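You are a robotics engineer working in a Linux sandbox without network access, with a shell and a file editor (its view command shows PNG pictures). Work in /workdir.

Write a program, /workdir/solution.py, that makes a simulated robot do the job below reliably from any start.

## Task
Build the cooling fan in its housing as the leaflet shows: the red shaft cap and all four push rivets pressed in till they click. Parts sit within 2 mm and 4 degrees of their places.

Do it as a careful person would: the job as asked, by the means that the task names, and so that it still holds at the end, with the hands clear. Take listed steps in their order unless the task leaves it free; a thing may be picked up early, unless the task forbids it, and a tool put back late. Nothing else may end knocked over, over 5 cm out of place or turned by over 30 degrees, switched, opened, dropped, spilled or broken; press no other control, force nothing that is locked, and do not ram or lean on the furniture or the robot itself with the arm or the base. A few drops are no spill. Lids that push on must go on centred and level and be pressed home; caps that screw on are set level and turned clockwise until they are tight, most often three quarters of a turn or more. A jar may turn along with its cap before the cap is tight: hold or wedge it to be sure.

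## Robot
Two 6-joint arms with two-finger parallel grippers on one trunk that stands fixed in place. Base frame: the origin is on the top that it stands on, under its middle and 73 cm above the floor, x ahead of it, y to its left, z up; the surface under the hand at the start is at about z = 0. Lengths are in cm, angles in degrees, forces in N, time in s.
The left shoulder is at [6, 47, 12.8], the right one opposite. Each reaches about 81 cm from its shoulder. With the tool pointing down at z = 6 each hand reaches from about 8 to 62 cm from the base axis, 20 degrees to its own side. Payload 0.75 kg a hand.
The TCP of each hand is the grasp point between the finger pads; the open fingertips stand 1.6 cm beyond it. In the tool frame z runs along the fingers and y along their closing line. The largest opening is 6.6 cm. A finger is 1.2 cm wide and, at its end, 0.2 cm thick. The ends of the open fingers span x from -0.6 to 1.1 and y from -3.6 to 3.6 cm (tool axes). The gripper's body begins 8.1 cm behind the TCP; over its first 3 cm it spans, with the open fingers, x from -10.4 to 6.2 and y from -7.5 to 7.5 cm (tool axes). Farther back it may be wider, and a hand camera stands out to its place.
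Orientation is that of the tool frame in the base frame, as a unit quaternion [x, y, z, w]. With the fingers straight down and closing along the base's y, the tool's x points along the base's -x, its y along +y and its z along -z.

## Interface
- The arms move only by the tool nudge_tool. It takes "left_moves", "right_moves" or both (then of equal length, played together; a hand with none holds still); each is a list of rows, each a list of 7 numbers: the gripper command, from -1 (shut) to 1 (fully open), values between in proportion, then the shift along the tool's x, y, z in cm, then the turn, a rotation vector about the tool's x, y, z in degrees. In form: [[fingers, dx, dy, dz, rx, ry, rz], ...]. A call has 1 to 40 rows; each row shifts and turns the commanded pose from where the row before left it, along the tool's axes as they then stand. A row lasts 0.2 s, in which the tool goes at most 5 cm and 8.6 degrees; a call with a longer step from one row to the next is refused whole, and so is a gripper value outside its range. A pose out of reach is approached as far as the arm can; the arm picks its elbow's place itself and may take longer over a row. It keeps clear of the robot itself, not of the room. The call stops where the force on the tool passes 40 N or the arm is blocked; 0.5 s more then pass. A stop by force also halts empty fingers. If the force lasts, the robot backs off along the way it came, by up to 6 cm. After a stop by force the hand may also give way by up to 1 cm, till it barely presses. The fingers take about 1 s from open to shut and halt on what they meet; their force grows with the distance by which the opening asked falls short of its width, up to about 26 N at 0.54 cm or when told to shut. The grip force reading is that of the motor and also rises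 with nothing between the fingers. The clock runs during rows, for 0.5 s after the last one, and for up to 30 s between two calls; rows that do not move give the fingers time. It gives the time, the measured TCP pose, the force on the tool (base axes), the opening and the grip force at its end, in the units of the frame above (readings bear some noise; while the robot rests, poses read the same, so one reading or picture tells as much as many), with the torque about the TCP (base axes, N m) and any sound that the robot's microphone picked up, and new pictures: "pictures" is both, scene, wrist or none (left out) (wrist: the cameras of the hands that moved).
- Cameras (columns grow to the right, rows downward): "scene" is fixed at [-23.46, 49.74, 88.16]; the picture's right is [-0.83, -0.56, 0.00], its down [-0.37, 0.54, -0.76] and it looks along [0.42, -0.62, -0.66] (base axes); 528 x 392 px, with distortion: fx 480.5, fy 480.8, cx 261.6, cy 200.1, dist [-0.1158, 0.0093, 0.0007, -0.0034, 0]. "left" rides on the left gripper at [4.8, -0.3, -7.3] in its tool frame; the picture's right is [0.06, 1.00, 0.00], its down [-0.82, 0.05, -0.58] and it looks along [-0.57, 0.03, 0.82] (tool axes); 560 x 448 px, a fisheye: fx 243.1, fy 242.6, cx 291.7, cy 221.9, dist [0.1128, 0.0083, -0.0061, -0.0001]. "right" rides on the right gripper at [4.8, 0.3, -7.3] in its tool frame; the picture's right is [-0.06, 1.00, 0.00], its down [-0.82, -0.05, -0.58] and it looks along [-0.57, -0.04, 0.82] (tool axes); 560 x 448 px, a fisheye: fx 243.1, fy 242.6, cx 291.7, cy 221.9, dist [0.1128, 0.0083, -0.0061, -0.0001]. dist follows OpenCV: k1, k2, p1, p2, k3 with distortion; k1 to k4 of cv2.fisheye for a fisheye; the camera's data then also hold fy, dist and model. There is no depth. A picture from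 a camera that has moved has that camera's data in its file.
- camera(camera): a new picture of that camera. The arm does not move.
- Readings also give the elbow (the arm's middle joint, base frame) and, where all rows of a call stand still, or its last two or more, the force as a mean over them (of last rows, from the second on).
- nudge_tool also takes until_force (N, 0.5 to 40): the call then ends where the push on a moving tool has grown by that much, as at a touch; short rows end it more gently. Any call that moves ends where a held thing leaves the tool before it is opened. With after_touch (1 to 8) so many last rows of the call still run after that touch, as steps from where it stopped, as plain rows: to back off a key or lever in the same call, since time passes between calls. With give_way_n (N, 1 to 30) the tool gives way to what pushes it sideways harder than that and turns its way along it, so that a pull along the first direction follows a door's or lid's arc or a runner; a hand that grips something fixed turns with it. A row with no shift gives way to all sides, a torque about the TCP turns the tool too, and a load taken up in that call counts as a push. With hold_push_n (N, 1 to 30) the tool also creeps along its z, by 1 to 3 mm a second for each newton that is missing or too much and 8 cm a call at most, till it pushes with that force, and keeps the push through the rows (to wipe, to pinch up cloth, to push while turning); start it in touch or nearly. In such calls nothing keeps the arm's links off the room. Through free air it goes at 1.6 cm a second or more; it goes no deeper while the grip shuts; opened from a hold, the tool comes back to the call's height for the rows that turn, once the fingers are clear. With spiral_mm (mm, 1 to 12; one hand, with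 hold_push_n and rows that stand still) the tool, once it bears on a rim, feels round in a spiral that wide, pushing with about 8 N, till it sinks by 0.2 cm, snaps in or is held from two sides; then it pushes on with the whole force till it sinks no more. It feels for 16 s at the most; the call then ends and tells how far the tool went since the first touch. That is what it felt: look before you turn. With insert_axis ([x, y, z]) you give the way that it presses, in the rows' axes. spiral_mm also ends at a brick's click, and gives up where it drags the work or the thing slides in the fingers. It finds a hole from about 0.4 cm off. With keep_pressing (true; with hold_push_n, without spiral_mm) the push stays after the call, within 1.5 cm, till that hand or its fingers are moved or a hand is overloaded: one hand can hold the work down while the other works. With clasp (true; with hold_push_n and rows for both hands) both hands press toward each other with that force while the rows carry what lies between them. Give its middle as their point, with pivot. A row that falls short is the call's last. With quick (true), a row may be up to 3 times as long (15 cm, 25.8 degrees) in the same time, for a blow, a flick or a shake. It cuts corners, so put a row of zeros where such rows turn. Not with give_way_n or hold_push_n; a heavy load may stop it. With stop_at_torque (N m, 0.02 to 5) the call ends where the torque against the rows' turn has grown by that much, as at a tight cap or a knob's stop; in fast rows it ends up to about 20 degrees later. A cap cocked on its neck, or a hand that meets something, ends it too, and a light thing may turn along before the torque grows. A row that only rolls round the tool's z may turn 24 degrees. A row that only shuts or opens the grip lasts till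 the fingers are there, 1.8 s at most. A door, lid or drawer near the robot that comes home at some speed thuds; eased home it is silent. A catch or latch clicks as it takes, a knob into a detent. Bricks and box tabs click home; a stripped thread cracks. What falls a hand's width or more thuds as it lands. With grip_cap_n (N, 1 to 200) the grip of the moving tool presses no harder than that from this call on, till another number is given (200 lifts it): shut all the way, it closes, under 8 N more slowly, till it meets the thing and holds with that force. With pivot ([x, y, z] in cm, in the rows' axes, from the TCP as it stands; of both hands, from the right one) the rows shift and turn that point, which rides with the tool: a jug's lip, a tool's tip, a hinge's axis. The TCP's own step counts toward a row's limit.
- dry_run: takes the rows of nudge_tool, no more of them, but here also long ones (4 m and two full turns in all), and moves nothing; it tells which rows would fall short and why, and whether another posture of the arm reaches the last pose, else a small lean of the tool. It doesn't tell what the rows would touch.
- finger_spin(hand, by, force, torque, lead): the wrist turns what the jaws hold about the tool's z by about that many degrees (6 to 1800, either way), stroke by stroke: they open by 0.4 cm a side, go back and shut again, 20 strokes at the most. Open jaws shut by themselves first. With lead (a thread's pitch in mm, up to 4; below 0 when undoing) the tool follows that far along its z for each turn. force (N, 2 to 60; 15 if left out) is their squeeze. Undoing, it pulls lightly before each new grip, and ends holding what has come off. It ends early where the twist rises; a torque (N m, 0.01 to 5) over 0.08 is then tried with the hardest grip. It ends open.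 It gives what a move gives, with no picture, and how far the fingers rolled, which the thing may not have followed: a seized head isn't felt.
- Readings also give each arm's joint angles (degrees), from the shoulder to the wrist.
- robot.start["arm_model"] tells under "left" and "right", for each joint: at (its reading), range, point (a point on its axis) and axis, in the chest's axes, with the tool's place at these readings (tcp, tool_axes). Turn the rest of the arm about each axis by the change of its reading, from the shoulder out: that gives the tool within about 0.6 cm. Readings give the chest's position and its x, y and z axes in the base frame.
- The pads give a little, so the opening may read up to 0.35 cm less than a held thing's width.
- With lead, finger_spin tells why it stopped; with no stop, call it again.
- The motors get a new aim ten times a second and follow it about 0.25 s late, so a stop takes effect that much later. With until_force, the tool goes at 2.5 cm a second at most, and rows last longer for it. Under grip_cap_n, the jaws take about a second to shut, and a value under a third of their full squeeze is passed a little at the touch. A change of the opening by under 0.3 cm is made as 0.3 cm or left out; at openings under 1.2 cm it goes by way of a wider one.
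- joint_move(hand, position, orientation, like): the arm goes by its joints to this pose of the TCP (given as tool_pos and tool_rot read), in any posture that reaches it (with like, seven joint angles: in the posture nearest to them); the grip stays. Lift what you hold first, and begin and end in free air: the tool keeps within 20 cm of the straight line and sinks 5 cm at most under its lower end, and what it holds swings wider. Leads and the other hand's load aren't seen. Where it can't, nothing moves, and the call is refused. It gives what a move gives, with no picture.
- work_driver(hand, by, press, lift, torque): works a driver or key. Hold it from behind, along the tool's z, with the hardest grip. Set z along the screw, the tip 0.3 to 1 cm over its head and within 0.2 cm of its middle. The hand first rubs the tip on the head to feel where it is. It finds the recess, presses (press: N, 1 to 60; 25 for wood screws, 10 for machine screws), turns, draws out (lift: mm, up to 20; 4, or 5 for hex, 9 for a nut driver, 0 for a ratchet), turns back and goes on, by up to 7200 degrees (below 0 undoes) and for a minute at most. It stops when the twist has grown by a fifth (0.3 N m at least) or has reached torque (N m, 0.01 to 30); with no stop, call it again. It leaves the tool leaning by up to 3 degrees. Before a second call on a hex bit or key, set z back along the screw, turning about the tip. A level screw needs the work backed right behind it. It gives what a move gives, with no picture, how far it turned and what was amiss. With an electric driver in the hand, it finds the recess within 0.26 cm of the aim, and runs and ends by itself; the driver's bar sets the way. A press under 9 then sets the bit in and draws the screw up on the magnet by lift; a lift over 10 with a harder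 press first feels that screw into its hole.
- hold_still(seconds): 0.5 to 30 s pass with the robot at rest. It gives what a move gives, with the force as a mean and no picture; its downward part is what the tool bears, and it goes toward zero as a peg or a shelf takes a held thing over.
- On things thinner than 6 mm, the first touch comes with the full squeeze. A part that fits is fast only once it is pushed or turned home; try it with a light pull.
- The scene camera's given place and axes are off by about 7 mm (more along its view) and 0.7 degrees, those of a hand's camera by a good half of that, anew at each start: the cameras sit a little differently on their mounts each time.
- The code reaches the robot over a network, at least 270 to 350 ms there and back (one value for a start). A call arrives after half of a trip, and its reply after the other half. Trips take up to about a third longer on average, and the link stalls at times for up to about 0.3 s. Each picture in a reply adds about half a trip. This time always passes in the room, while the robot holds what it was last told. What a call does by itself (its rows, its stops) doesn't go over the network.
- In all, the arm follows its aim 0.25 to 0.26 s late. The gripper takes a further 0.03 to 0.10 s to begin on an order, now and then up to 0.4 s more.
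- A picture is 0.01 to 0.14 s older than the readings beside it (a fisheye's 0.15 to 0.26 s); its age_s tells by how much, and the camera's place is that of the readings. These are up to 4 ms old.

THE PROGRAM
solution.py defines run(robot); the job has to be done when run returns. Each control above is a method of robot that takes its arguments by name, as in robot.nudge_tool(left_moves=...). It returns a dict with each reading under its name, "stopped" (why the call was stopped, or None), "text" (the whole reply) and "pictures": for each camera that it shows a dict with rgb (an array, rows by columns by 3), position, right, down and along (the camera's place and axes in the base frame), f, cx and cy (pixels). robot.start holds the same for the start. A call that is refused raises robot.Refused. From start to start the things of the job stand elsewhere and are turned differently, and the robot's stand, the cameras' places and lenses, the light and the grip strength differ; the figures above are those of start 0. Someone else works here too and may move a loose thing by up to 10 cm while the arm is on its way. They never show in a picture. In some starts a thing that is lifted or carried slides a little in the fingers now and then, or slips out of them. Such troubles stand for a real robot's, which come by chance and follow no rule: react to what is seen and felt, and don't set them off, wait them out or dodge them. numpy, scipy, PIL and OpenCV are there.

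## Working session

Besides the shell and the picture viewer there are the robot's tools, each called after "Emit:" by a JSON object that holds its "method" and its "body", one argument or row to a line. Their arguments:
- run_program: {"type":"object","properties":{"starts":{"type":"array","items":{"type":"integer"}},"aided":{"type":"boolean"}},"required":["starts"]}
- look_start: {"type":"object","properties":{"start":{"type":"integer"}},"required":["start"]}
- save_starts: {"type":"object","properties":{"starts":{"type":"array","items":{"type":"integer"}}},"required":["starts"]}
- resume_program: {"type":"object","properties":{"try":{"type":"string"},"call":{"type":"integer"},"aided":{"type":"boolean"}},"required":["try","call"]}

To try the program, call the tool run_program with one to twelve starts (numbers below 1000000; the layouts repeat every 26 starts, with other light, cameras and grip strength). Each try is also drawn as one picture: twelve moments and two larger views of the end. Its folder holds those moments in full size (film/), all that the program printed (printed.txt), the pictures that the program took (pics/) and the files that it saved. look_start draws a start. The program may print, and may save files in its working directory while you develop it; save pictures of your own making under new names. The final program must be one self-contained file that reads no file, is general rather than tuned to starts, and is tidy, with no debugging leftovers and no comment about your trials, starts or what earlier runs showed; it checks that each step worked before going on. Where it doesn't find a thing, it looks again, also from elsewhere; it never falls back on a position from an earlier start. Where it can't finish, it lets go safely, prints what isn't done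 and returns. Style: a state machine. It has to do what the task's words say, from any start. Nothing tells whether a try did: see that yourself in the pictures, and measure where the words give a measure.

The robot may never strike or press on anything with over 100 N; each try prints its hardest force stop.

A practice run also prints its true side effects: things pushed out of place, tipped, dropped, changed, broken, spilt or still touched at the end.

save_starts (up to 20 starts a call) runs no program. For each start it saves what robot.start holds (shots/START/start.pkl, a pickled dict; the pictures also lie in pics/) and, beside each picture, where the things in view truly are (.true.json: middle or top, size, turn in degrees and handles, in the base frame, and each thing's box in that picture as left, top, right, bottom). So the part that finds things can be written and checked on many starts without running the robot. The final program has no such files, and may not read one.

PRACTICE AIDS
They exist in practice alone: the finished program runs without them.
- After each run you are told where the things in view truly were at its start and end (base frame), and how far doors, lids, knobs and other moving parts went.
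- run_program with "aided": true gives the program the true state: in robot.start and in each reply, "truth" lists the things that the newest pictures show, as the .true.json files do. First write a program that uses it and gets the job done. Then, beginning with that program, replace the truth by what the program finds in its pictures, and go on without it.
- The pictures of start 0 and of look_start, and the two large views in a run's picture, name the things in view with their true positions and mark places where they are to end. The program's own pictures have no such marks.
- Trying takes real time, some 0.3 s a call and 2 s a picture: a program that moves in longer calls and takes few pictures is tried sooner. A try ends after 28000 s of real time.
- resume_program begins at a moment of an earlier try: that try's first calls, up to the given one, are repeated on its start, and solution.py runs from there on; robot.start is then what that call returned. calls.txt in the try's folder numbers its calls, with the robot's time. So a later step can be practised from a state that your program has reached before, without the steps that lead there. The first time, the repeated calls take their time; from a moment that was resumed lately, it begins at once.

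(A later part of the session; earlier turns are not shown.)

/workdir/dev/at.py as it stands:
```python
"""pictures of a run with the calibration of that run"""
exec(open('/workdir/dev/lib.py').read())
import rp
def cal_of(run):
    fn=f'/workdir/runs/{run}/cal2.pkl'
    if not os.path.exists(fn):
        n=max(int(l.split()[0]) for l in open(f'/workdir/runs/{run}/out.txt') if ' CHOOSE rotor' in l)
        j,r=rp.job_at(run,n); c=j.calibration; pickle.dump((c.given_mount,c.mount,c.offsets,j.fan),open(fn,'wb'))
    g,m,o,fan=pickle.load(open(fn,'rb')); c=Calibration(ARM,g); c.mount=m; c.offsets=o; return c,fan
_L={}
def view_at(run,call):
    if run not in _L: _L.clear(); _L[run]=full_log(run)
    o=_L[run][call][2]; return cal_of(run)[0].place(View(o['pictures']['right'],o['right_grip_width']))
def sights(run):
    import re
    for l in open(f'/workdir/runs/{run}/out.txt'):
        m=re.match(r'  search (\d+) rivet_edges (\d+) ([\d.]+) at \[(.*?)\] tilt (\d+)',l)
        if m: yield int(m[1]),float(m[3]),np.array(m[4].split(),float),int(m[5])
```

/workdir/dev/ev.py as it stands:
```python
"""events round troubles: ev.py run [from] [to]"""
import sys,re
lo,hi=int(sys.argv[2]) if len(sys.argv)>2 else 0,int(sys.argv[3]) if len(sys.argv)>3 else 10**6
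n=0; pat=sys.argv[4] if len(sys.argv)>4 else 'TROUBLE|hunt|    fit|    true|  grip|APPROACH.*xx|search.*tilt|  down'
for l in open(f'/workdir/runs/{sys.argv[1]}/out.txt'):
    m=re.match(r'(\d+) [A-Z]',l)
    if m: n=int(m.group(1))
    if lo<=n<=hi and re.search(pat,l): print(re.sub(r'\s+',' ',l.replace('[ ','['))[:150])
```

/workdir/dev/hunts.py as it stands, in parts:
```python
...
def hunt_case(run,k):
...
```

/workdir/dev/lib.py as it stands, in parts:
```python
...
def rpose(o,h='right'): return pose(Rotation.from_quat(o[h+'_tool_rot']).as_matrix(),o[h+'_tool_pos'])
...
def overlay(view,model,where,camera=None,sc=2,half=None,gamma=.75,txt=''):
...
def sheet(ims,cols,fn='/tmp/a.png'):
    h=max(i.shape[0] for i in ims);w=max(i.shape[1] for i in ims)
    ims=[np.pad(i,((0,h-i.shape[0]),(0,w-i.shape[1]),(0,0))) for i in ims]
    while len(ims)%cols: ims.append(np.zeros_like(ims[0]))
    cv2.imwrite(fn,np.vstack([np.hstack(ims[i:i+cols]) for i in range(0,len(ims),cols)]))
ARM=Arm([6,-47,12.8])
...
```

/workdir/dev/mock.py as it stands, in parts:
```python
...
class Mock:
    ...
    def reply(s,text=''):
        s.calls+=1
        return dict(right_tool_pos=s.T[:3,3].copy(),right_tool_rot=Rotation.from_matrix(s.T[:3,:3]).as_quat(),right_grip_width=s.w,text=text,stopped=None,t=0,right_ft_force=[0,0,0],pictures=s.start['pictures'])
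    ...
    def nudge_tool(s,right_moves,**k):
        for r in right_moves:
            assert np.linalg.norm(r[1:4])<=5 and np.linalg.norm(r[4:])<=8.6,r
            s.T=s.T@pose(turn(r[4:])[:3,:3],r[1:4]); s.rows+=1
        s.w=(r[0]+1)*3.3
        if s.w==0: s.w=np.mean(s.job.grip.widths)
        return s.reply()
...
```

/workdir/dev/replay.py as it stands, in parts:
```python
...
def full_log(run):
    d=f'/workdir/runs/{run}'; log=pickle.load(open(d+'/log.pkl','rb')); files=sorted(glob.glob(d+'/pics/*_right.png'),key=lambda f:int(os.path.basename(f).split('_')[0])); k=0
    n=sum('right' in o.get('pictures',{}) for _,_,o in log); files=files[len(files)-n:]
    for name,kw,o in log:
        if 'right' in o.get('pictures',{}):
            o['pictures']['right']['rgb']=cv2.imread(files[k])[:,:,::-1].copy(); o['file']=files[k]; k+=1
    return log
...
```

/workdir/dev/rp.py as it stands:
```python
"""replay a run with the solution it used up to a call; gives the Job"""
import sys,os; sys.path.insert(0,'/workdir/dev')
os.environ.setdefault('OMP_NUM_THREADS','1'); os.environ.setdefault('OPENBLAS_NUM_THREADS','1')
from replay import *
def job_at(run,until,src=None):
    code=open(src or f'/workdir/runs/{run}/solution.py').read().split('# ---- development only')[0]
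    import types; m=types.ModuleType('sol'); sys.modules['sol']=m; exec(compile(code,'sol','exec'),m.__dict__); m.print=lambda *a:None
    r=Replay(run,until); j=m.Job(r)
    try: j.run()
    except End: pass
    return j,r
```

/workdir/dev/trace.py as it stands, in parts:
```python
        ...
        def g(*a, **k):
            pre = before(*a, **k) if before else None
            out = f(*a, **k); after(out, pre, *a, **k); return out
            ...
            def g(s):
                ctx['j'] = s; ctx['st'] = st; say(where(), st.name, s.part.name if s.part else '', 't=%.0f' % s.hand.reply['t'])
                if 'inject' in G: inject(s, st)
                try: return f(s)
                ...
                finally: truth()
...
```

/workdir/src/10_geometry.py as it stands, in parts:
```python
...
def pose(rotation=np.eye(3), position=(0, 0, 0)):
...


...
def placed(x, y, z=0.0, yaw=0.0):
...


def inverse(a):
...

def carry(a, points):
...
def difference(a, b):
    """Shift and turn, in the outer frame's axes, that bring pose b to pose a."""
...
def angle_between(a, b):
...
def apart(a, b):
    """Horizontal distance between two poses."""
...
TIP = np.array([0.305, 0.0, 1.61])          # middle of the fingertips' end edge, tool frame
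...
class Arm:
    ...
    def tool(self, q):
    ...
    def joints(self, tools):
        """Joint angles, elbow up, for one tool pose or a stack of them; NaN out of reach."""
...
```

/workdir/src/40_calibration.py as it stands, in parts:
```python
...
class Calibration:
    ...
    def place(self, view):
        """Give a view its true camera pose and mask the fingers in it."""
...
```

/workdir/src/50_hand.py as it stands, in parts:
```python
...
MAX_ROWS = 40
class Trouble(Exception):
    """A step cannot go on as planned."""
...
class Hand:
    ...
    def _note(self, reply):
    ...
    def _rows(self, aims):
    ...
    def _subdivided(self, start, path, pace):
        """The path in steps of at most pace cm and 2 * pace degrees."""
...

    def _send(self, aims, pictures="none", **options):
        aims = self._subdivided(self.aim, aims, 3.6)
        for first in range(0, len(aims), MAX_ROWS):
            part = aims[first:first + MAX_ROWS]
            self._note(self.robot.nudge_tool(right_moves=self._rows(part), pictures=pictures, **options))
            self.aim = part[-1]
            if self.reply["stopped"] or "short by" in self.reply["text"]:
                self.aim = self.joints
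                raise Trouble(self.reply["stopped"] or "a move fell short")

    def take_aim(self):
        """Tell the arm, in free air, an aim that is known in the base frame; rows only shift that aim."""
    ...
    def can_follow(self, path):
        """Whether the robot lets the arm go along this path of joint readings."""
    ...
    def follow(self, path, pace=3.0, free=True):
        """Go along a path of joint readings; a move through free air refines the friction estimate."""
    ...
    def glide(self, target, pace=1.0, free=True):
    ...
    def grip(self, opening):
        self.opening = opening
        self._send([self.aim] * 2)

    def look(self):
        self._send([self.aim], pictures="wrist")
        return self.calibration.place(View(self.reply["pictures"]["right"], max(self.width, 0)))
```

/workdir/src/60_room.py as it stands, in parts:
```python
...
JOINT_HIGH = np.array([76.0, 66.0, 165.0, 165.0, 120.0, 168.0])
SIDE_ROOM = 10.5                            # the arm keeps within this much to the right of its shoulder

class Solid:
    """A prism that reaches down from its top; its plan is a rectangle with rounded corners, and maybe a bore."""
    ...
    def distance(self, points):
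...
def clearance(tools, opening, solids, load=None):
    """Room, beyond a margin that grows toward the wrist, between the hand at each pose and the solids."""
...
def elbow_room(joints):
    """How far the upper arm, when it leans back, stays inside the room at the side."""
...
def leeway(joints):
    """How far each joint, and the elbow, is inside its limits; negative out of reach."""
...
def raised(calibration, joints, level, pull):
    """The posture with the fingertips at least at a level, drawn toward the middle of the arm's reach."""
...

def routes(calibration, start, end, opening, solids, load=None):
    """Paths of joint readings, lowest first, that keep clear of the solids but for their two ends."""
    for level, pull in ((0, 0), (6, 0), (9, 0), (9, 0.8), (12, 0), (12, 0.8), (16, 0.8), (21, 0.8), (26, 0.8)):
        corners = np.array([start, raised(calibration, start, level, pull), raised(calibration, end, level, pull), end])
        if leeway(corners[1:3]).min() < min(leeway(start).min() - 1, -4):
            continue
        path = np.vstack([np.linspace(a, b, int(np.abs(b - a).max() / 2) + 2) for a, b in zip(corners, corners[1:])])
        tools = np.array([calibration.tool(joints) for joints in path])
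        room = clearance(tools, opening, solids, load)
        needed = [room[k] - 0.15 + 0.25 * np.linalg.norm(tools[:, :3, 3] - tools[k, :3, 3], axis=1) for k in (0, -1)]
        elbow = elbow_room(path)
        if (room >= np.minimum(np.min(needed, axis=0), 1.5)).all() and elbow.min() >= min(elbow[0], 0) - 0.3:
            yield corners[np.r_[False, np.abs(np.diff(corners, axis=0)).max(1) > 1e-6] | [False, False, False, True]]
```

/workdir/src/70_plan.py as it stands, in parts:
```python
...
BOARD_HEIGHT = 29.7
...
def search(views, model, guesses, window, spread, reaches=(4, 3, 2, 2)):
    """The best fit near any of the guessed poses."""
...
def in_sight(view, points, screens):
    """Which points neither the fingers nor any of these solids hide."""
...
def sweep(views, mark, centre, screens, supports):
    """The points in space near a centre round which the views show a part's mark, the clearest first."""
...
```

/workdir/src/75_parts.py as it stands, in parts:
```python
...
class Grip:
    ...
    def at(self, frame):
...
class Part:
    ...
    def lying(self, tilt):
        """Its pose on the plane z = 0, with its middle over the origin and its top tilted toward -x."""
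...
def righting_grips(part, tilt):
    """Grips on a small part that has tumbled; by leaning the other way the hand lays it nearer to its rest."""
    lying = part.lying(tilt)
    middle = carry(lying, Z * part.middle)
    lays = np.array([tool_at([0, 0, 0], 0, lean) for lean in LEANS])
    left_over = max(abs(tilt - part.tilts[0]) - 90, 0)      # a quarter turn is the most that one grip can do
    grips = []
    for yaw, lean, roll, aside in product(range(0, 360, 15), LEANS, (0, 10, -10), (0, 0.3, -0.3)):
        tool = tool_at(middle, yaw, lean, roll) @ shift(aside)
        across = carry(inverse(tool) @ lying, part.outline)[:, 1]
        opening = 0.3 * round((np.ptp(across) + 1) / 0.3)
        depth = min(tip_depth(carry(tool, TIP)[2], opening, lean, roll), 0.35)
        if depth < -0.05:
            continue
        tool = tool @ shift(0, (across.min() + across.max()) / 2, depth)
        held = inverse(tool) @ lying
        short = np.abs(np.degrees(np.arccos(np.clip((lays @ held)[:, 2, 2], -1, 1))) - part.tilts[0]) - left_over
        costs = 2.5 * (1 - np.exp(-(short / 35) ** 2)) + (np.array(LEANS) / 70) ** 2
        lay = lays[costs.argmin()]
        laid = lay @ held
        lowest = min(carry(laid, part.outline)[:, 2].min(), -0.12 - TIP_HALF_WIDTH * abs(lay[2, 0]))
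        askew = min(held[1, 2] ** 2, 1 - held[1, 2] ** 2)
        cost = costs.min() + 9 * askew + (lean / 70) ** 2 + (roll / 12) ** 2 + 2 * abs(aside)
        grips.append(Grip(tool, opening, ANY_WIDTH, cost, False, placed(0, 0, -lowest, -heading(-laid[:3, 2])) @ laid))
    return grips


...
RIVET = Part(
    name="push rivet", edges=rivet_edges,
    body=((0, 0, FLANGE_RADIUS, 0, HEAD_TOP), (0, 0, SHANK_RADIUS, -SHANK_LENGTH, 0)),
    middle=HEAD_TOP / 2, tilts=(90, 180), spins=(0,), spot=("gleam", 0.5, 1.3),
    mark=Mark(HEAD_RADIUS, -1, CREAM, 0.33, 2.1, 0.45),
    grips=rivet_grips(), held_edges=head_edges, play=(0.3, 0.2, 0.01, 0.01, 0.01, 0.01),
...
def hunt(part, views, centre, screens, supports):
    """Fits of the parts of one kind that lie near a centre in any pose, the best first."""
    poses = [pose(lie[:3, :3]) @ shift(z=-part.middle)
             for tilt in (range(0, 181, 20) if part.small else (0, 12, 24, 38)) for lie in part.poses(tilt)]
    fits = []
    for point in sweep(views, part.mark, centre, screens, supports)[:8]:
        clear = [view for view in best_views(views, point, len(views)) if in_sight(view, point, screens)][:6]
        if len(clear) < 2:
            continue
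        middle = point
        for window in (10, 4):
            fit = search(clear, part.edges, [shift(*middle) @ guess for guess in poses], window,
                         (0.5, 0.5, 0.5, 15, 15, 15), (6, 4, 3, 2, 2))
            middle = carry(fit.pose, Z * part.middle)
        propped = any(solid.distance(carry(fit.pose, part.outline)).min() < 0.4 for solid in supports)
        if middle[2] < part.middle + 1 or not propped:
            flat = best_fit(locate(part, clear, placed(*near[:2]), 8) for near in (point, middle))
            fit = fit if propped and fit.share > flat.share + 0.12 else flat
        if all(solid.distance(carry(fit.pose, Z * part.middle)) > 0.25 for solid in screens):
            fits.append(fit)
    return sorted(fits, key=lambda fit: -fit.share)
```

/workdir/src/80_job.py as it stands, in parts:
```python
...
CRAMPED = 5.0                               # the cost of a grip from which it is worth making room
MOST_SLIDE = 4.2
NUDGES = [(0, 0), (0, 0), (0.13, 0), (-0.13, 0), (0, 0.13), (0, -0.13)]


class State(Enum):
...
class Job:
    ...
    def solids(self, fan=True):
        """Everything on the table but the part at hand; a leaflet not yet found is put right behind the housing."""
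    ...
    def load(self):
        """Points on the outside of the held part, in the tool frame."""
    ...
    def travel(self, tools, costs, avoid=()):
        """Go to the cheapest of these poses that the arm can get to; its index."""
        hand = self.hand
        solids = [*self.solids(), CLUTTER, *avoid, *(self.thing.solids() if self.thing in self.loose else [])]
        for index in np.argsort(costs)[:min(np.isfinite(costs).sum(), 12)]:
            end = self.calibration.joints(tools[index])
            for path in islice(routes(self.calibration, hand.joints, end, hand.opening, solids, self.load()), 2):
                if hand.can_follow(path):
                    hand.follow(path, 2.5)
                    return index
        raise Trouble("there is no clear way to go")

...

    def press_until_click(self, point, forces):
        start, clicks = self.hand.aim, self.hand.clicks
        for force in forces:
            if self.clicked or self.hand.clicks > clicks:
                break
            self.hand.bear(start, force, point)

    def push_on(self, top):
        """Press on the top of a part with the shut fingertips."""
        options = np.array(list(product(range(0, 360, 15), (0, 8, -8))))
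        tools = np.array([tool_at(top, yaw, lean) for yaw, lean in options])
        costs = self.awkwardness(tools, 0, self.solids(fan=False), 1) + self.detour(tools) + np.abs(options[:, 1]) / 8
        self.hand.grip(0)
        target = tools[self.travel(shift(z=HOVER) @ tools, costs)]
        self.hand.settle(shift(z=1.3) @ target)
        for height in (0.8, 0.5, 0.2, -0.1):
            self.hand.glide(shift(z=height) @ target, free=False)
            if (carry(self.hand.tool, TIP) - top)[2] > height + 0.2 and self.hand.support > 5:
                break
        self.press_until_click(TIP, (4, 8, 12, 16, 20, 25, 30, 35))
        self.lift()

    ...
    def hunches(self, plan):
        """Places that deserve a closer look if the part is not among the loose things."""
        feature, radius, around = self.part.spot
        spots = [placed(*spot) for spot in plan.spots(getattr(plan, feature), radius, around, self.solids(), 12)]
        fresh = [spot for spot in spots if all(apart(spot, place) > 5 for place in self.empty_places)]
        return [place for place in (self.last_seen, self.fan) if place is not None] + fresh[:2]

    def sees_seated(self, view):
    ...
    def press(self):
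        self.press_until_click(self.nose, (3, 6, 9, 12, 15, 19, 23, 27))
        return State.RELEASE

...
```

View /workdir/pics/a.png

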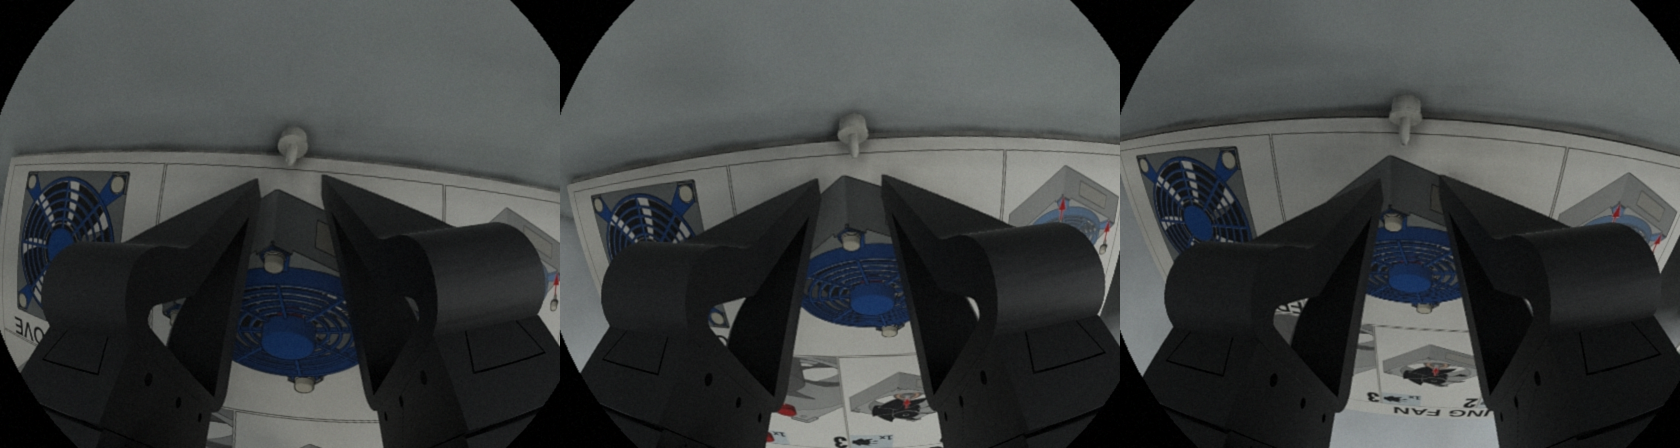

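```bash
cd /workdir && grep -n "^TIP\|^def tool_at" -A6 src/10_geometry.py | head -40; grep -n "RADIUS\|_TOP\|LENGTH\|_SEAT" src/30_models.py | head -30; cat > /tmp/t.py <<'E'
exec(open('/workdir/dev/at.py').read())
j,r=rp.job_at('023_start6',548)
th=j.thing; g=j.grip
print('thing',th.place[:3,3],th.tilt); print('tip',carry(g.tool,TIP),'axes',g.tool[:3,:3].T,g.cost,g.opening)
print('rivet middle in tool rel tip',carry(inverse(g.tool)@th.pose,Z*RIVET.middle)-TIP)
print('board foot',[carry(b.where,[-BOARD_HEIGHT/2,0,0]) for b in j.boards])
for n in (542,545):
    v=view_at('023_start6',n)
    f=search([v],RIVET.edges,[th.pose],16,(1,1,.6,1,1,1)); print(n,f.matched,f.share,f.pose[:3,3])
vs=[view_at('023_start6',n) for n in (542,545)]
pickle.dump((j.solids(),th.pose),open('/tmp/s.pkl','wb')) if 0 else None
E
time python /tmp/t.py
```

```text
105:TIP = np.array([0.305, 0.0, 1.61])          # middle of the fingertips' end edge, tool frame
106:TIP_HALF_WIDTH = 0.5
107:TIP_THICKNESS = 0.176
108-DOWN = turn(Y * 180)
109-
110-
111-class Arm:
112-    """Kinematics of the six joints, from the shoulder out."""
113-
--
158:def tool_at(point, yaw, lean=0.0, roll=0.0):
159-    """Tool pose with the fingertips at a point; lean > 0 lowers the camera's side, roll lowers one finger."""
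160-    return placed(*point, yaw) @ turn(Y * -lean) @ turn(X * roll) @ DOWN @ shift(*-TIP)
8:HOUSING_TOP = 3.77
9:BORE_RADIUS = 5.72
11:SHAFT_TOP = 4.2
12:ROTOR_SEAT = 1.0                            # heights of the parts' undersides in the finished fan
13:CAP_SEAT = 3.55
14:GUARD_SEAT = 3.48
15:RIVET_SEAT = 4.05
17:ROTOR_RADIUS = 5.37
18:HUB_RADIUS = 2.1
19:HUB_TOP = 2.4
20:BLADE_TOP = 1.47
23:GUARD_RADIUS = 5.7
24:GUARD_TOP = 1.55
25:EAR_TOP = 0.55
26:KNOB_RADIUS = 1.7
27:KNOB_TOP = 2.7
29:CAP_RADIUS = 0.8
30:CAP_TOP = 1.1
32:FLANGE_RADIUS = 0.66
33:FLANGE_TOP = 0.17
34:HEAD_RADIUS = 0.61
35:HEAD_TOP = 0.9
36:SHANK_RADIUS = 0.225
37:SHANK_LENGTH = 1.18
108:HOUSING_SIDES = fourfold(segment([HOUSING_HALF, -4.3, HOUSING_TOP], [HOUSING_HALF, 4.3, HOUSING_TOP], X, 18, 0))
109:HOUSING_HOLES = fourfold(ring(0.21, HOUSING_TOP, 10, 1, centre=(HOLE_OFFSET, HOLE_OFFSET)))
111:BORE_RIM = ring(BORE_RADIUS, HOUSING_TOP, 84, 1)
112:BORE_INSIDE = np.vstack([ring(BORE_RADIUS, 0, 48, 0), ring(1.85, 0.8, 24, -1, RED)])
126:    inside = BORE_INSIDE[sight_radius(BORE_INSIDE, eye, HOUSING_TOP) < BORE_RADIUS - 0.2]
139:    radius, sweep = ROTOR_RADIUS - 3.37 * inward, -16.8 * inward + 5.4 * inward ** 2Traceback (most recent call last):
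  File "/tmp/t.py", line 2, in <module>
    j,r=rp.job_at('023_start6',548)
        ~~~~~~~~~^^^^^^^^^^^^^^^^^^
  File "/workdir/dev/rp.py", line 9, in job_at
    try: j.run()
         ~~~~~^^
  File "sol", line 1469, in run
  File "sol", line 2039, in check
  File "sol", line 826, in look
KeyError: 'right'

real	0m17.024s
user	0m16.812s
sys	0m0.380s
```

```bash
cd /workdir && cat > /tmp/t.py <<'E'
exec(open('/workdir/dev/at.py').read())
c,fan=cal_of('023_start6'); L=full_log('023_start6')
for look,close,where in ((545,556,(49.87,-26.7)),(718,726,(50.38,-26.48))):
    v=view_at('023_start6',look)
    tool=c.tool(ARM.joints(rpose(L[close][2])))
    p=placed(*where,0.12)@RIVET.lying(180)
    for sz in (0.12,1):
        f=search([v],RIVET.edges,[p],16,(1,1,sz,.7,.7,1)); 
        print(look,sz,f.matched,round(f.share,2),'mid',carry(f.pose,Z*.45),'tip',carry(tool,TIP),'mid in tool',carry(inverse(tool)@f.pose,Z*RIVET.middle)-TIP)
    print('tool z',tool[:3,2],'x',tool[:3,0],'y',tool[:3,1])
vs=[view_at('023_start6',n) for n in (542,545)]
f=search(vs,RIVET.edges,[placed(49.87,-26.7,0.12)@RIVET.lying(180)],16,(1,1,1,.7,.7,1)); print(f.matched,f.share,carry(f.pose,Z*.45))
for n in (542,545,556,557,558): print([t for t in L[n][2].get('truth') or [] if 'rivet' in t['name']][:1])
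E
time python /tmp/t.py
```

```text
545 0.12 45 0.65 mid [ 49.83 -26.69   0.59] tip [ 50.09 -26.6    0.73] mid in tool [ 0.29 -0.1  -0.06]
545 1 45 0.65 mid [ 49.82 -26.69   0.6 ] tip [ 50.09 -26.6    0.73] mid in tool [ 0.29 -0.1  -0.07]
tool z [ 0.65 -0.01 -0.76] x [-0.76  0.02 -0.65] y [0.03 1.   0.01]
718 0.12 48 0.71 mid [ 50.35 -26.48   0.54] tip [ 50.54 -26.47   0.84] mid in tool [0.35 0.02 0.04]
718 1 48 0.71 mid [ 50.37 -26.48   0.53] tip [ 50.54 -26.47   0.84] mid in tool [0.34 0.02 0.06]
tool z [ 0.77 -0.09 -0.63] x [-0.64 -0.07 -0.77] y [ 0.03  0.99 -0.11]
103 0.7744360902255639 [ 49.94 -26.7    0.58]
[{'name': 'push rivet', 'centre': [29.5, -1.3, 4.0], 'size': [1.3, 1.3, 2.1], 'yaw': -160.0, 'tilt': 0, 'foot_top_z': [2.9, 5.0]}]
[{'name': 'push rivet', 'centre': [29.5, -1.3, 4.0], 'size': [1.3, 1.3, 2.1], 'yaw': -160.0, 'tilt': 0, 'foot_top_z': [2.9, 5.0]}]
[{'name': 'push rivet', 'centre': [29.5, -1.3, 4.0], 'size': [1.3, 1.3, 2.1], 'yaw': -160.0, 'tilt': 0, 'foot_top_z': [2.9, 5.0]}]
[{'name': 'push rivet', 'centre': [29.5, -1.3, 4.0], 'size': [1.3, 1.3, 2.1], 'yaw': -160.0, 'tilt': 0, 'foot_top_z': [2.9, 5.0]}]
[{'name': 'push rivet', 'centre': [29.5, -1.3, 4.0], 'size': [1.3, 1.3, 2.1], 'yaw': -160.0, 'tilt': 0, 'foot_top_z': [2.9, 5.0]}]
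real	0m22.009s
user	0m21.586s
sys	0m0.599s
```

```bash
cd /workdir && python dev/ev.py 023_start69 160 400 '^\d+ [A-Z]|TROUBLE|hunt|  fit|  true|search|held|T fan h|T finger|fan T|lower|opened' | cut -c1-130 | awk 'NR<=100' | grep -v "CHOOSE"
```

```text
166 APPROACH finger guard t=336 
 search 170 guard_edges 221 0.96 at [30.52 -48.47 -0.08] tilt 0 d [-0.01 -0.06 -0.01] flat 
170 APPROACH finger guard t=374 
172 GRASP finger guard t=376 
 held 181 ['134 0.72'] [-0.09 0.03 -0.04 -0.35 0.57 -0.39] w 3.13 
 T finger guard 29.9 -48.7 4.4 -134.0 0 [3.0, 5.8] 
181 CARRY finger guard t=389 
 T finger guard 37.3 -3.2 8.6 -19.0 1 [7.2, 10.0] 
183 ALIGN finger guard t=395 
 held 184 ['136 0.75'] [0.06 -0.02 0.06 0.59 -0. -3. ] w 3.15 
 fit_fan 184 31 0.94 [0.04 0.01 0.01 0.03 0.03 -0.1 ] 
 held 191 ['160 0.88'] [-0. -0. 0. -0.16 0.15 -0.01] w 3.15 
 fit_fan 191 8 0.57 [-0.03 0.01 -0.02 0. 0. 0.09] 
 T finger guard 41.5 -3.7 6.2 -22.0 0 [4.8, 7.6] 
197 INSERT finger guard t=414 
 lower 198 0.90 [-0.01 0. 0.81] [6.2, 10.5, -0.6] 
 lower 199 0.60 [-0.02 0.05 0.53] [1.0, 2.4, 2.0] 
 lower 200 0.30 [0.16 -0.06 0.37] [0.5, 0.1, 2.6] 
 lower 201 0.00 [0.08 -0.08 0.15] [-2.0, -2.9, 3.9] 
 lower 202 -0.30 [0.07 -0.06 0.1 ] [1.9, 5.2, 11.1] 
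 T finger guard 41.6 -3.7 5.0 -22.0 1 [3.5, 6.6] 
202 RELEASE finger guard t=420 
 opened 203 [0.01 0.03 0. ] [-0.01 -0.11 0. ] [2.2, 5.3, 0.1] 
204 CHECK finger guard t=423 
 fit_fan 205 45 0.78 [0. 0.01 0.01 0.01 0.02 0.03] 
 search 205 guard_edges 205 0.94 at [42.24 -3.43 3.59] d [0.27 -0.07 0.1 -0.87 -1.62 0.29] 
205 SEEK finger guard t=424 
 fan True (array([42.23, -3.46]), -22) 
 hunt 230 lead [-0.26 0.11] cpu 55 
 fit 1416 0.89 [-0.06 0.04 6.31] tilt 2 
 true [0.2 -0.1 5. ] 2 
230 APPROACH finger guard t=495 
 search 234 guard_edges 209 0.85 at [42.21 -3.47 3.58] tilt 2 d [-0.04 -0.01 -0.03] 
234 APPROACH finger guard t=535 
236 GRASP finger guard t=537 
 held 246 ['136 0.72'] [0.04 0. -0.03 0.69 0.04 -0.08] w 3.17 
 T finger guard 41.5 -3.8 8.0 -21.0 2 [6.5, 9.5] 
246 CARRY finger guard t=550 
 T finger guard 41.5 -3.8 8.5 -22.0 0 [7.1, 9.9] 
248 ALIGN finger guard t=552 
 held 249 ['139 0.74'] [0. 0. 0. 0.06 0. -0. ] w 3.17 
 fit_fan 249 24 0.86 [-0.27 0.09 0.02 -0. -0.01 0.02] 
 held 251 ['153 0.81'] [0. 0. 0. -0.01 0.01 -0.01] w 3.17 
 fit_fan 251 25 1.00 [-0.01 -0.02 -0.03 0.05 0. -0.02] 
254 INSERT finger guard t=560 
 lower 255 0.90 [0.01 0.07 1.06] [-5.9, -5.5, -0.8] 
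 lower 256 0.60 [0.06 0.05 0.62] [1.8, 1.8, 1.8] 
 lower 257 0.30 [-0.09 0.09 0.29] [1.2, 1.7, 1.1] 
 lower 258 0.00 [-0.09 0.11 0.13] [-2.3, -2.6, 2.5] 
 lower 259 -0.30 [-0.07 0.11 0.04] [-1.4, 0.1, 7.9] 
 T finger guard 41.3 -3.6 4.9 -22.0 1 [3.5, 6.3] 
259 RELEASE finger guard t=566 
 opened 260 [0.08 -0.03 -0. ] [-0.07 -0.15 -0.01] [2.5, 1.0, 1.4] 
261 CHECK finger guard t=570 
 fit_fan 262 45 0.83 [0.04 0.01 -0. 0.04 -0. 0.02] 
 search 262 guard_edges 204 0.84 at [41.98 -3.41 3.41] d [-0.01 -0.03 -0.07 0.1 -0.36 -0.16] 
262 APPROACH push rivet t=571 
 search 266 rivet_edges 50 0.86 at [31.81 -27.01 0.72] tilt 90 d [-0.04 -0.04 0.08] flat 
266 APPROACH push rivet t=577 
268 GRASP push rivet t=582 
275 CARRY push rivet t=591 
277 ALIGN push rivet t=599 
 held 278 ['19 0.79'] [0.08 -0.03 0.06 -0. -0. -0. ] w 1.15 
 fit_fan 278 65 0.74 [-0.05 0. -0.01 -0.03 0.05 -0.15] 
 held 280 ['21 0.88'] [-0.01 0.03 -0.01 0. -0. 0. ] w 1.15 
 fit_fan 280 50 0.64 [0. -0.01 -0.07 -0.01 0.03 -0. ] 
281 INSERT push rivet t=604 
 lower 282 1.10 [0.11 -0.01 1.16] [-0.2, 1.2, 1.9] 
 lower 283 0.80 [-0.03 0.02 0.84] [1.4, 2.0, 3.2] 
 lower 284 0.50 [-0.04 0.02 0.64] [-2.7, -0.6, 5.6] 
 lower 285 0.20 [0.1 0.15 0.65] [-1.3, -0.2, 6.0] 
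285 PRESS push rivet t=608 
 T fan housing 42.2 -3.7 2.4 -22.0 2 [0.0, 4.7] 
 T finger guard 42.2 -3.7 5.1 -22.0 2 [3.5, 6.7] 
292 RELEASE push rivet t=621 
 opened 293 [0.1 0.07 0.1 ] [-0.06 -0.27 0.33] [-1.5, -0.1, -2.0] 
 T fan housing 42.3 -3.7 2.1 -22.0 0 [0.0, 4.2] 
 T finger guard 42.3 -3.7 4.9 -22.0 0 [3.5, 6.2] 
294 CHECK push rivet t=624 
 fit_fan 295 37 0.28 [0.19 -0.28 0.12 0.01 0.1 0.12] 
 search 295 head_edges 7 0.29 at [49.41 -0.49 4.1 ] d [0.66 -0.04 0.05 -0.1 0.16 -0. ] 
295 APPROACH push rivet t=625 
 search 299 rivet_edges 48 0.71 at [29.47 4.92 0.77] tilt 90 d [-0.07 -0.02 0.12] flat 
299 APPROACH push rivet t=631 
301 GRASP push rivet t=633 
312 SET_DOWN push rivet t=647 
 lower 315 0.40 [-0.01 -0.04 0.35] [0.8, 1.6, 2.7] 
 lower 316 0.10 [-0.03 -0.05 0.08] [1.1, 1.3, 1.9] 
 lower 317 -0.10 [-0.06 -0.05 -0.15] [1.0, 1.4, 2.1] 
319 APPROACH push rivet t=660 
 search 323 rivet_edges 63 0.90 at [45.34 -21.52 0.66] tilt 90 d [0.95 -0.47 0.13] flat 
323 APPROACH push rivet t=664 
326 GRASP push rivet t=676 
335 CARRY push rivet t=687 
337 ALIGN push rivet t=695 
```

```bash
cd /workdir && grep -h "bear.*snap" runs/01[5-9]*/out.txt runs/02*/out.txt | python -c "
import sys,re,numpy as np
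F=[eval(re.search(r'\[[^\]]*,[^\]]*\]',l).group(0))[2] for l in sys.stdin]
print(len(F),np.percentile(F,[0,10,50,90,99,100]))"; grep -l "bear 25.*snap" runs/*/out.txt | while read f; do echo $f; grep -B8 "bear 25.*snap" $f | cut -c1-120; done; grep -h -B1 "bear 19.*snap" runs/*/out.txt | cut -c1-100; cat dev/faults.py
```

```text
202 [ 5.6    9.61  14.15  17.    19.297 24.   ]
runs/019_start9/out.txt
  grip 192 0.0 25.8
  go 194 [  55.   51.   34.   -0.   94. -111.] cost 0.91/0.91 miss [0.08 0.01 0.37]
  settled 6 [-0.12 -0.14  0.01] [-0.83  0.38  0.01]
  bear 4 [39.1  -0.44  4.65] [5.3, 7.4, 0.8]
  bear 8 [39.08 -0.47  4.59] [6.6, 9.4, 5.7]
  bear 12 [38.91 -0.72  4.56] [0.3, 1.3, 6.4]
  bear 16 [38.91 -0.78  4.51] [-5.0, -7.3, 7.3]
  bear 20 [38.91 -0.74  4.5 ] [-2.5, -4.6, 12.3]
  bear 25 [38.92 -0.71  4.48] [-1.9, -3.7, 15.4] heard: snap
  bear 15 [-0.08 -0.07  0.09] [3.7, 5.0, 13.4]
  bear 19 [-0.17 -0.09 -0.04] [2.6, 3.4, 15.5] heard: snap
--
  bear 15 [-0.41 -0.52  0.35] [0.6, -0.4, 10.4]
  bear 19 [-0.47 -0.52  0.27] [2.5, 1.6, 14.2] heard: snap
--
  bear 15 [ 0.   -0.33  0.11] [-1.4, 2.6, 16.5]
  bear 19 [ 0.01 -0.43  0.04] [5.2, 10.5, 23.6] heard: snap
--
  bear 15 [-0.1  -0.18 -0.07] [1.3, 2.2, 9.4]
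  bear 19 [-0.1  -0.15 -0.16] [-2.2, -2.1, 10.5] heard: snap


_F = dict(armed=None, plan=None, rng=None)
def inject(j, st):
    if _F['rng'] is None:
        rng = _F['rng'] = np.random.default_rng(int(abs(sum(j.robot.start['right_tool_pos']) * 1000)) + FAULT_SEED)
        keys = rng.choice(7, N_DROPS, replace=False, p=np.array(WEIGHTS) / sum(WEIGHTS))
        _F['plan'] = {int(k): str(rng.choice(['CARRY', 'ALIGN', 'INSERT'], p=STATE_P)) for k in keys}
        _F['jump'] = int(rng.integers(7)) if rng.random() < JUMP_P else -1
        say('    plan', _F['plan'], 'jump', _F['jump'])
    rng, key = _F['rng'], len(j.fitted); _F['armed'] = None
    if j.held is None: return
    if st.name == 'CARRY' and key == _F['jump']:
        _F['jump'] = -1; a = rng.uniform(0, 6.28); d = rng.uniform(3, 7)
        j.fan = shift(-abs(d * np.cos(a)), d * np.sin(a)) @ j.fan; say('  !! TROUBLE injected jump', -abs(d * np.cos(a)), d * np.sin(a))
    if _F['plan'].get(key) == st.name:
        del _F['plan'][key]
        _F['armed'] = [rng.integers(0, 3) if st.name == 'INSERT' else 0, rng.uniform(.4, 1) if st.name != 'INSERT' else 1.0]
_send0 = Hand._send
def _send1(h, aims, pictures="none", **o):
    if _F['armed'] is None or len(aims) < 2 or pictures != 'none': return _send0(h, aims, pictures, **o)
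    if _F['armed'][0]:
        _F['armed'][0] -= 1; return _send0(h, aims, pictures, **o)
    f = _F['armed'][1]; _F['armed'] = None
    aims = h._subdivided(h.aim, aims, 3.6); k = max(int(f * len(aims)), 1); aims = aims[:min(k + 1, 38)]
    rows = h._rows([*aims, aims[-1], aims[-1]])
    for r in rows[max(len(aims) - 2, 0):]: r[0] = min(2 * (h.width + 1.6) / 6.6 - 1, 1)
    h._note(h.robot.nudge_tool(right_moves=rows, pictures='none')); h.aim = aims[-1]
    h.opening = h.width; _send0(h, h.line(h.tool, shift(z=1.5) @ h.tool)); h.opening = 0
    raise Trouble('injected drop')
Hand._send = _send1
FAULT_SEED, N_DROPS, WEIGHTS, STATE_P, JUMP_P = 1, 3, (0.2, 1.5, 0.4, 1.5, 1, 1, 1), (.35, .4, .25), 0.5
PATIENCE = 50
```

```bash
cd /workdir && python - <<'E'
import re
def sub(fn,a,b):
    s=open(fn).read(); assert s.count(a)==1,(fn,a,s.count(a)); open(fn,'w').write(s.replace(a,b))
H='src/50_hand.py'; J='src/80_job.py'; R='src/60_room.py'; P='src/75_parts.py'
sub(H,'''    def _send(self, aims, pictures="none", **options):
        aims = self._subdivided(self.aim, aims, 3.6)
        for first in range(0, len(aims), MAX_ROWS):
            part = aims[first:first + MAX_ROWS]
            self._note(self.robot.nudge_tool(right_moves=self._rows(part), pictures=pictures, **options))
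            self.aim = part[-1]
            if self.reply["stopped"] or "short by" in self.reply["text"]:
                self.aim = self.joints
                raise Trouble(self.reply["stopped"] or "a move fell short")
''','''    def _nudge(self, aims, pictures="none"):
        self._note(self.robot.nudge_tool(right_moves=self._rows(aims), pictures=pictures))
        self.aim = aims[-1]
        if self.reply["stopped"]:
            self.aim = self.joints
            raise Trouble(self.reply["stopped"])

    def _send(self, aims):
        aims = self._subdivided(self.aim, aims, 3.6)
        for first in range(0, len(aims), MAX_ROWS):
            self._nudge(aims[first:first + MAX_ROWS])
            if "short by" in self.reply["text"]:
                raise Trouble("a move fell short")
''')
sub(H,'self._send([self.aim] * 2)','self._nudge([self.aim] * 2)')
sub(H,'self._send([self.aim], pictures="wrist")','self._nudge([self.aim], "wrist")')
sub(J,'''            for path in islice(routes(self.calibration, hand.joints, end, hand.opening, solids, self.load()), 2):
                if hand.can_follow(path):
                    hand.follow(path, 2.5)
                    return index
''','''            for path in routes(self.calibration, hand.joints, end, hand.opening, solids, self.load()):
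                if hand.can_follow(path):
                    hand.follow(path, 2.5)
                    if np.linalg.norm(difference(hand.tool, tools[index])[:3]) > 1.4:
                        hand.take_aim()
                        hand.glide(tools[index])
                    return index
''')
sub(J,'''    def press_until_click(self, point, forces):
        start, clicks = self.hand.aim, self.hand.clicks
        for force in forces:
            if self.clicked or self.hand.clicks > clicks:
''','''    def press_until_click(self, point):
        start, clicks = self.hand.aim, self.hand.clicks
        for force in PUSHES:
            if self.clicked or self.hand.clicks > clicks or self.hand.support > FIRM_PUSH:
''')
sub(J,'self.press_until_click(TIP, (4, 8, 12, 16, 20, 25, 30, 35))','self.press_until_click(TIP)')
sub(J,'self.press_until_click(self.nose, (3, 6, 9, 12, 15, 19, 23, 27))','self.press_until_click(self.nose)')
sub(J,'''MOST_SLIDE = 4.2
''','''MOST_SLIDE = 4.2
PUSHES = (3, 6, 9, 12, 15, 19, 23, 27, 31, 35)
FIRM_PUSH = 25.0                            # the force felt at which a part that has not clicked is pressed no harder
''')
s=open(R).read(); i=s.index('def routes(')
s=s[:i]+'''def routes(calibration, start, end, opening, solids, load=None):
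    """Paths of joint readings that keep clear of the solids but for their two ends: low ones, then roundabout ones."""
    def corners(level, pull, roundabout):
        first, last = (raised(calibration, joints, level, pull) for joints in (start, end))
        between = [np.r_[OPEN_ARM, joints[3:]] for joints in (first, last)] if roundabout else []
        return np.array([start, first, *between, last, end])

    def is_clear(way):
        if leeway(way[1:-1]).min() < min(leeway(start).min() - 1, -4):
            return False
        path = np.vstack([np.linspace(a, b, int(np.abs(b - a).max() / 2) + 2) for a, b in zip(way, way[1:])])
        tools = np.array([calibration.tool(joints) for joints in path])
        room = clearance(tools, opening, solids, load)
        needed = [room[k] - 0.15 + 0.25 * np.linalg.norm(tools[:, :3, 3] - tools[k, :3, 3], axis=1) for k in (0, -1)]
        elbow = elbow_room(path)
        return (room >= np.minimum(np.min(needed, axis=0), 1.5)).all() and elbow.min() >= min(elbow[0], 0) - 0.3

    for roundabout in (False, True):
        for way in islice(filter(is_clear, (corners(*rise, roundabout) for rise in RISES)), 2):
            yield np.vstack([way[1:-1][np.abs(np.diff(way[:-1], axis=0)).max(1) > 1e-6], end])
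'''
s=s.replace('''SIDE_ROOM = 10.5 ''','''OPEN_ARM = np.array([30.0, 4.0, 83.0])      # the first three joints with the wrist high over the middle of the table
RISES = ((0, 0), (6, 0), (9, 0), (9, 0.8), (12, 0), (12, 0.8), (16, 0.8), (21, 0.8), (26, 0.8))
SIDE_ROOM = 10.5 ''')
open(R,'w').write(s)
sub(P,'''        cost = costs.min() + 9 * askew + (lean / 70) ** 2 + (roll / 12) ** 2 + 2 * abs(aside)
''','''        shallow = 6 * max(0.2 - depth, 0)
        cost = costs.min() + 9 * askew + shallow + (lean / 70) ** 2 + (roll / 12) ** 2 + 2 * abs(aside)
''')
E
cat dev/hunts.py; cat dev/mock.py | head -60; ls dev
```

```text
exec(open('/workdir/dev/lib.py').read())
PARTS={p.name:p for p in STEPS}
_L={}
def hunt_case(run,k):
    h=pickle.load(open(f'/workdir/runs/{run}/hunt{k:02d}.pkl','rb'))
    if run not in _L: _L.clear(); _L[run]=full_log(run)
    c=Calibration(ARM,h['cal'][0]); c.mount,c.offsets=h['cal'][1:]
    pics=[o for _,_,o in _L[run][:h['calls']+1] if 'right' in o.get('pictures',{})][-h['n']:]
    h['views']=[c.place(View(o['pictures']['right'],o['right_grip_width'])) for o in pics]
    S=[]
    for d in h['solids']: s=Solid.__new__(Solid); s.__dict__.update(d); S.append(s)
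    h['solids']=S; h['part']=PARTS[h['part']]; h['c']=c; return h
if __name__=='__main__' and len(sys.argv)>1 and sys.argv[1]=='list':
    for f in sorted(glob.glob('/workdir/runs/019*/hunt*.pkl')):
        h=pickle.load(open(f,'rb')); d=h['centre']-h['fan'][:2,3]
        t=[(p,t) for p,t in h['true'] if np.linalg.norm(p[:2]-d)<11 and not (abs(p[2]-4)<.2 and t<3 and h['part']=='push rivet')]
        print(f.split('/')[-2][9:],f[-6:-4],h['part'].split()[-1][:3],h['calls'],d.round(),' '.join('(%.1f %.1f %.1f|%d)'%(*p,a) for p,a in t)[:110])
"""kinematic dry run of the state machine with true places instead of pictures"""
exec(open('/workdir/dev/lib.py').read())
from layouts import layout
FRICTION_PLAY*=0; SAG_AT_REST*=0; SAG_PER_LEVER*=0
class Refused(Exception): pass
class Mock:
    Refused=Refused
    def __init__(s,n):
        s.start=pickle.load(open(f'/workdir/shots/{n}/start.pkl','rb')); s.T=rpose(s.start); s.w=6.6; s.calls=0; s.rows=0; s.job=None
    def reply(s,text=''):
        s.calls+=1
        return dict(right_tool_pos=s.T[:3,3].copy(),right_tool_rot=Rotation.from_matrix(s.T[:3,:3]).as_quat(),right_grip_width=s.w,text=text,stopped=None,t=0,right_ft_force=[0,0,0],pictures=s.start['pictures'])
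    def joint_move(s,hand,position,orientation): return s.reply()
    def dry_run(s,**k): return s.reply()
    def nudge_tool(s,right_moves,**k):
        for r in right_moves:
            assert np.linalg.norm(r[1:4])<=5 and np.linalg.norm(r[4:])<=8.6,r
            s.T=s.T@pose(turn(r[4:])[:3,:3],r[1:4]); s.rows+=1
        s.w=(r[0]+1)*3.3
        if s.w==0: s.w=np.mean(s.job.grip.widths)
        return s.reply()
def lowest(j,solids):
    return clearance(j.hand.tool[None],j.hand.opening,solids)[0]
class MJ(Job):
    def learn_fingers(s): s.go_to_lookout(64,36,-5); s.calibration.finger_fit=1; return State.SURVEY
    def find_fan(s,v): t=[t for t in s.L if t['name']=='fan housing'][0]; s.fan=placed(*t['centre'][:2],0,t['yaw']); return True
    def map(s):
        s.loose=[]; s.boxes=[]; s.boards=[]
        for t in s.L:
            w=placed(*t['centre'][:2],0,t['yaw']); n=t['name']
            if 'leaflet' in n: s.boards.append(board(w@turn(Z*90)@shift(-9.95)))
            elif n=='rivet rack': s.boxes.append(Solid(w,9.1,1.9,1.6))
            elif n=='grey parts pad': s.boxes+=[Solid(w,6.4,10.5,1.6),Solid(w,5.4,9.5,5.4)]
            for p in (ROTOR,CAP,GUARD,RIVET):
                if n.endswith(p.name): s.loose.append(Thing(p,(w@shift(-.59) if p is RIVET else w)@p.rest))
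        if not any(b.where[1,3]<0 for b in s.boards): s.boards.append(board(shift(47.4+5*any(t['centre'][0]>34 for t in s.L if t['name']=='grey parts pad'),-22)))
        return State.CHOOSE
    def fit_held(s,v): return True
    def fit_fan(s,v,m): return Fit(s.fan,None,100,100)
    def press(s): s.hand.clicks+=1; return State.RELEASE
    def travel(s,tools,costs,*a):
        i=super().travel(tools,costs,*a)
        if costs[i]>np.min(costs)+1e-9: s.note.append('[alt %.2f>%.2f]'%(costs[i],np.min(costs)))
        s.last=costs[i]; return i
    def grasp(s):
        g=s.grip; room=clearance(g.tool[None],g.opening,s.solids())[0]
        s.note.append('%s%s%.1f'%(s.thing.part.name.split()[-1][:2],'L' if g.widths==LEANING_GRIP.widths else '[%d,%.1f,l%d]'%(abs(wrapped(heading((inverse(s.thing.place)@g.tool)[:3,1])-90,180)),carry(inverse(s.thing.place)@g.tool,TIP)[0],angle_between(g.tool[:3,2],-Z)) if not g.fits else ':',s.last)+('(%.2f)'%room if room<.6 else '')); return super().grasp()
    def slide_fan(s): s.note.append('SLIDE'); s.fan=shift(*s.slide)@s.fan; s.slid+=s.slide; return State.APPROACH
    def carry(s): o=super().carry(); s.note.append('>%.1f'%s.last); return o
class FV:
    channels=np.zeros((4,1,1)); project=lambda s,p:p; indices=lambda s,p:(0,0)
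Hand.look=lambda s:(s._send([s.aim]),FV())[1]
def search(views,model,guesses,*a): return Fit(guesses[0] if model is not housing_edges else J.fan,None,100,100)
def locate(part,views,place,window): return Fit(place@part.rest,None,100,100)
Job.sees_seated=lambda s,v:True
def add(s,v,f): s.sightings.append(1); return f.pose
Calibration.add_sighting=add
for n in map(int,sys.argv[1:] if __name__=='__main__' else []):
    r=Mock(n); J=MJ(r); r.job=J; J.L=layout(n); J.note=[]; t0=time.time(); J.run(); print(n,r.calls,r.rows,'%.0fs'%(time.time()-t0),' '.join(J.note),flush=True)
at.py
base0.py
body.py
cal_006_start0.pkl
ev.py
exp1.py
exp2.py
faults.py
geo0.py
hunts.py
kin0.py
layouts.py
lib.py
lint.py
maps.py
mock.py
mock2.py
mont.py
popper.py
proto.py
proto_base.py
recorder.py
replay.py
riv1.py
rp.py
shape0.py
slides.py
st011.pkl
summ.py
surv1.py
sw1.py
sw2.py
trace.py
```

```bash
cd /workdir && python - <<'E'
def sub(fn,a,b):
    s=open(fn).read(); assert s.count(a)==1,(fn,a,s.count(a)); open(fn,'w').write(s.replace(a,b))
J='src/80_job.py'; P='src/75_parts.py'
sub(P,'for point in sweep(views, part.mark, centre, screens, supports)[:8]:','for point in [*sweep(views, part.mark, centre, screens, supports)[:8], np.r_[centre, 0.6]]:')
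sub(P,'''    return sorted(fits, key=lambda fit: -fit.share)
''','''    fits.sort(key=lambda fit: -fit.share)
    return [fit for rank, fit in enumerate(fits) if all(apart(fit.pose, better.pose) > 0.8 for better in fits[:rank])]
''')
sub(J,'''        fresh = [spot for spot in spots if all(apart(spot, place) > 5 for place in self.empty_places)]
''','''        fresh = [spot for spot in spots if all(apart(spot, place) > 5 for place in self.empty_places)
                 and all(solid.distance(spot[:3, 3]) > 2 for solid in self.structure)]
''')
E
cat > /tmp/t.py <<'E'
exec(open('/workdir/dev/hunts.py').read().split("if __name__")[0])
for run,ks in (('023_start6',(0,1,4,5,9)),):
  for k in ks:
    h=hunt_case(run,k); S=[]
    for d in h['supports']: s=Solid.__new__(Solid); s.__dict__.update(d); S.append(s)
    t0=time.time(); fits=hunt(h['part'],h['views'],h['centre'],h['solids'],S)
    print(run,k,h['calls'],h['centre'],'%.0fs'%(time.time()-t0),[(f.matched,round(f.share,2),f.pose[:3,3].round(1).tolist(),round(angle_between(f.pose[:3,2],Z))) for f in fits[:3]],'true',[(p+h['fan'][:3,3],t) for p,t in h['true']][:1])
    if k==1:
        ims=[]
        for v in h['views']:
            p=placed(50.6,-26.6,0)@RIVET.lying(180); ims.append(overlay(v,RIVET.edges,p,sc=4,half=32,txt='%d'%in_sight(v,np.array([50.6,-26.6,.6]),h['solids'])))
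        sheet(ims,4,'/workdir/pics/a.png')
E
python /tmp/t.py
```

```text
023_start6 0 279 [ 36.21 -16.16] 14s [(69, 0.55, [31.1, -7.1, 5.4], 128), (122, 0.32, [35.2, -15.2, 0.9], 180)] true [(array([ 15.52, -11.91,   0.7 ]), 90)]
023_start6 1 586 [ 49.87 -26.7 ] 9s [] true [(array([30.78, -1.72,  4.  ]), 0)]
023_start6 4 653 [0.15 5.55] 6s [(155, 0.4, [0.7, 4.7, 0.9], 179)] true [(array([30.73, -1.81,  4.  ]), 0)]
023_start6 5 714 [ 49.87 -26.7 ] 9s [(275, 0.71, [50.6, -26.6, 1.0], 180)] true [(array([30.79, -1.74,  4.  ]), 0)]
023_start6 9 829 [30.   20.85] 23s [(230, 0.57, [29.6, 21.7, 1.9], 111), (223, 0.54, [35.5, 20.7, 2.9], 139), (159, 0.5, [29.3, 25.4, 2.4], 151)] true [(array([30.76, -1.77,  4.  ]), 0)]
```

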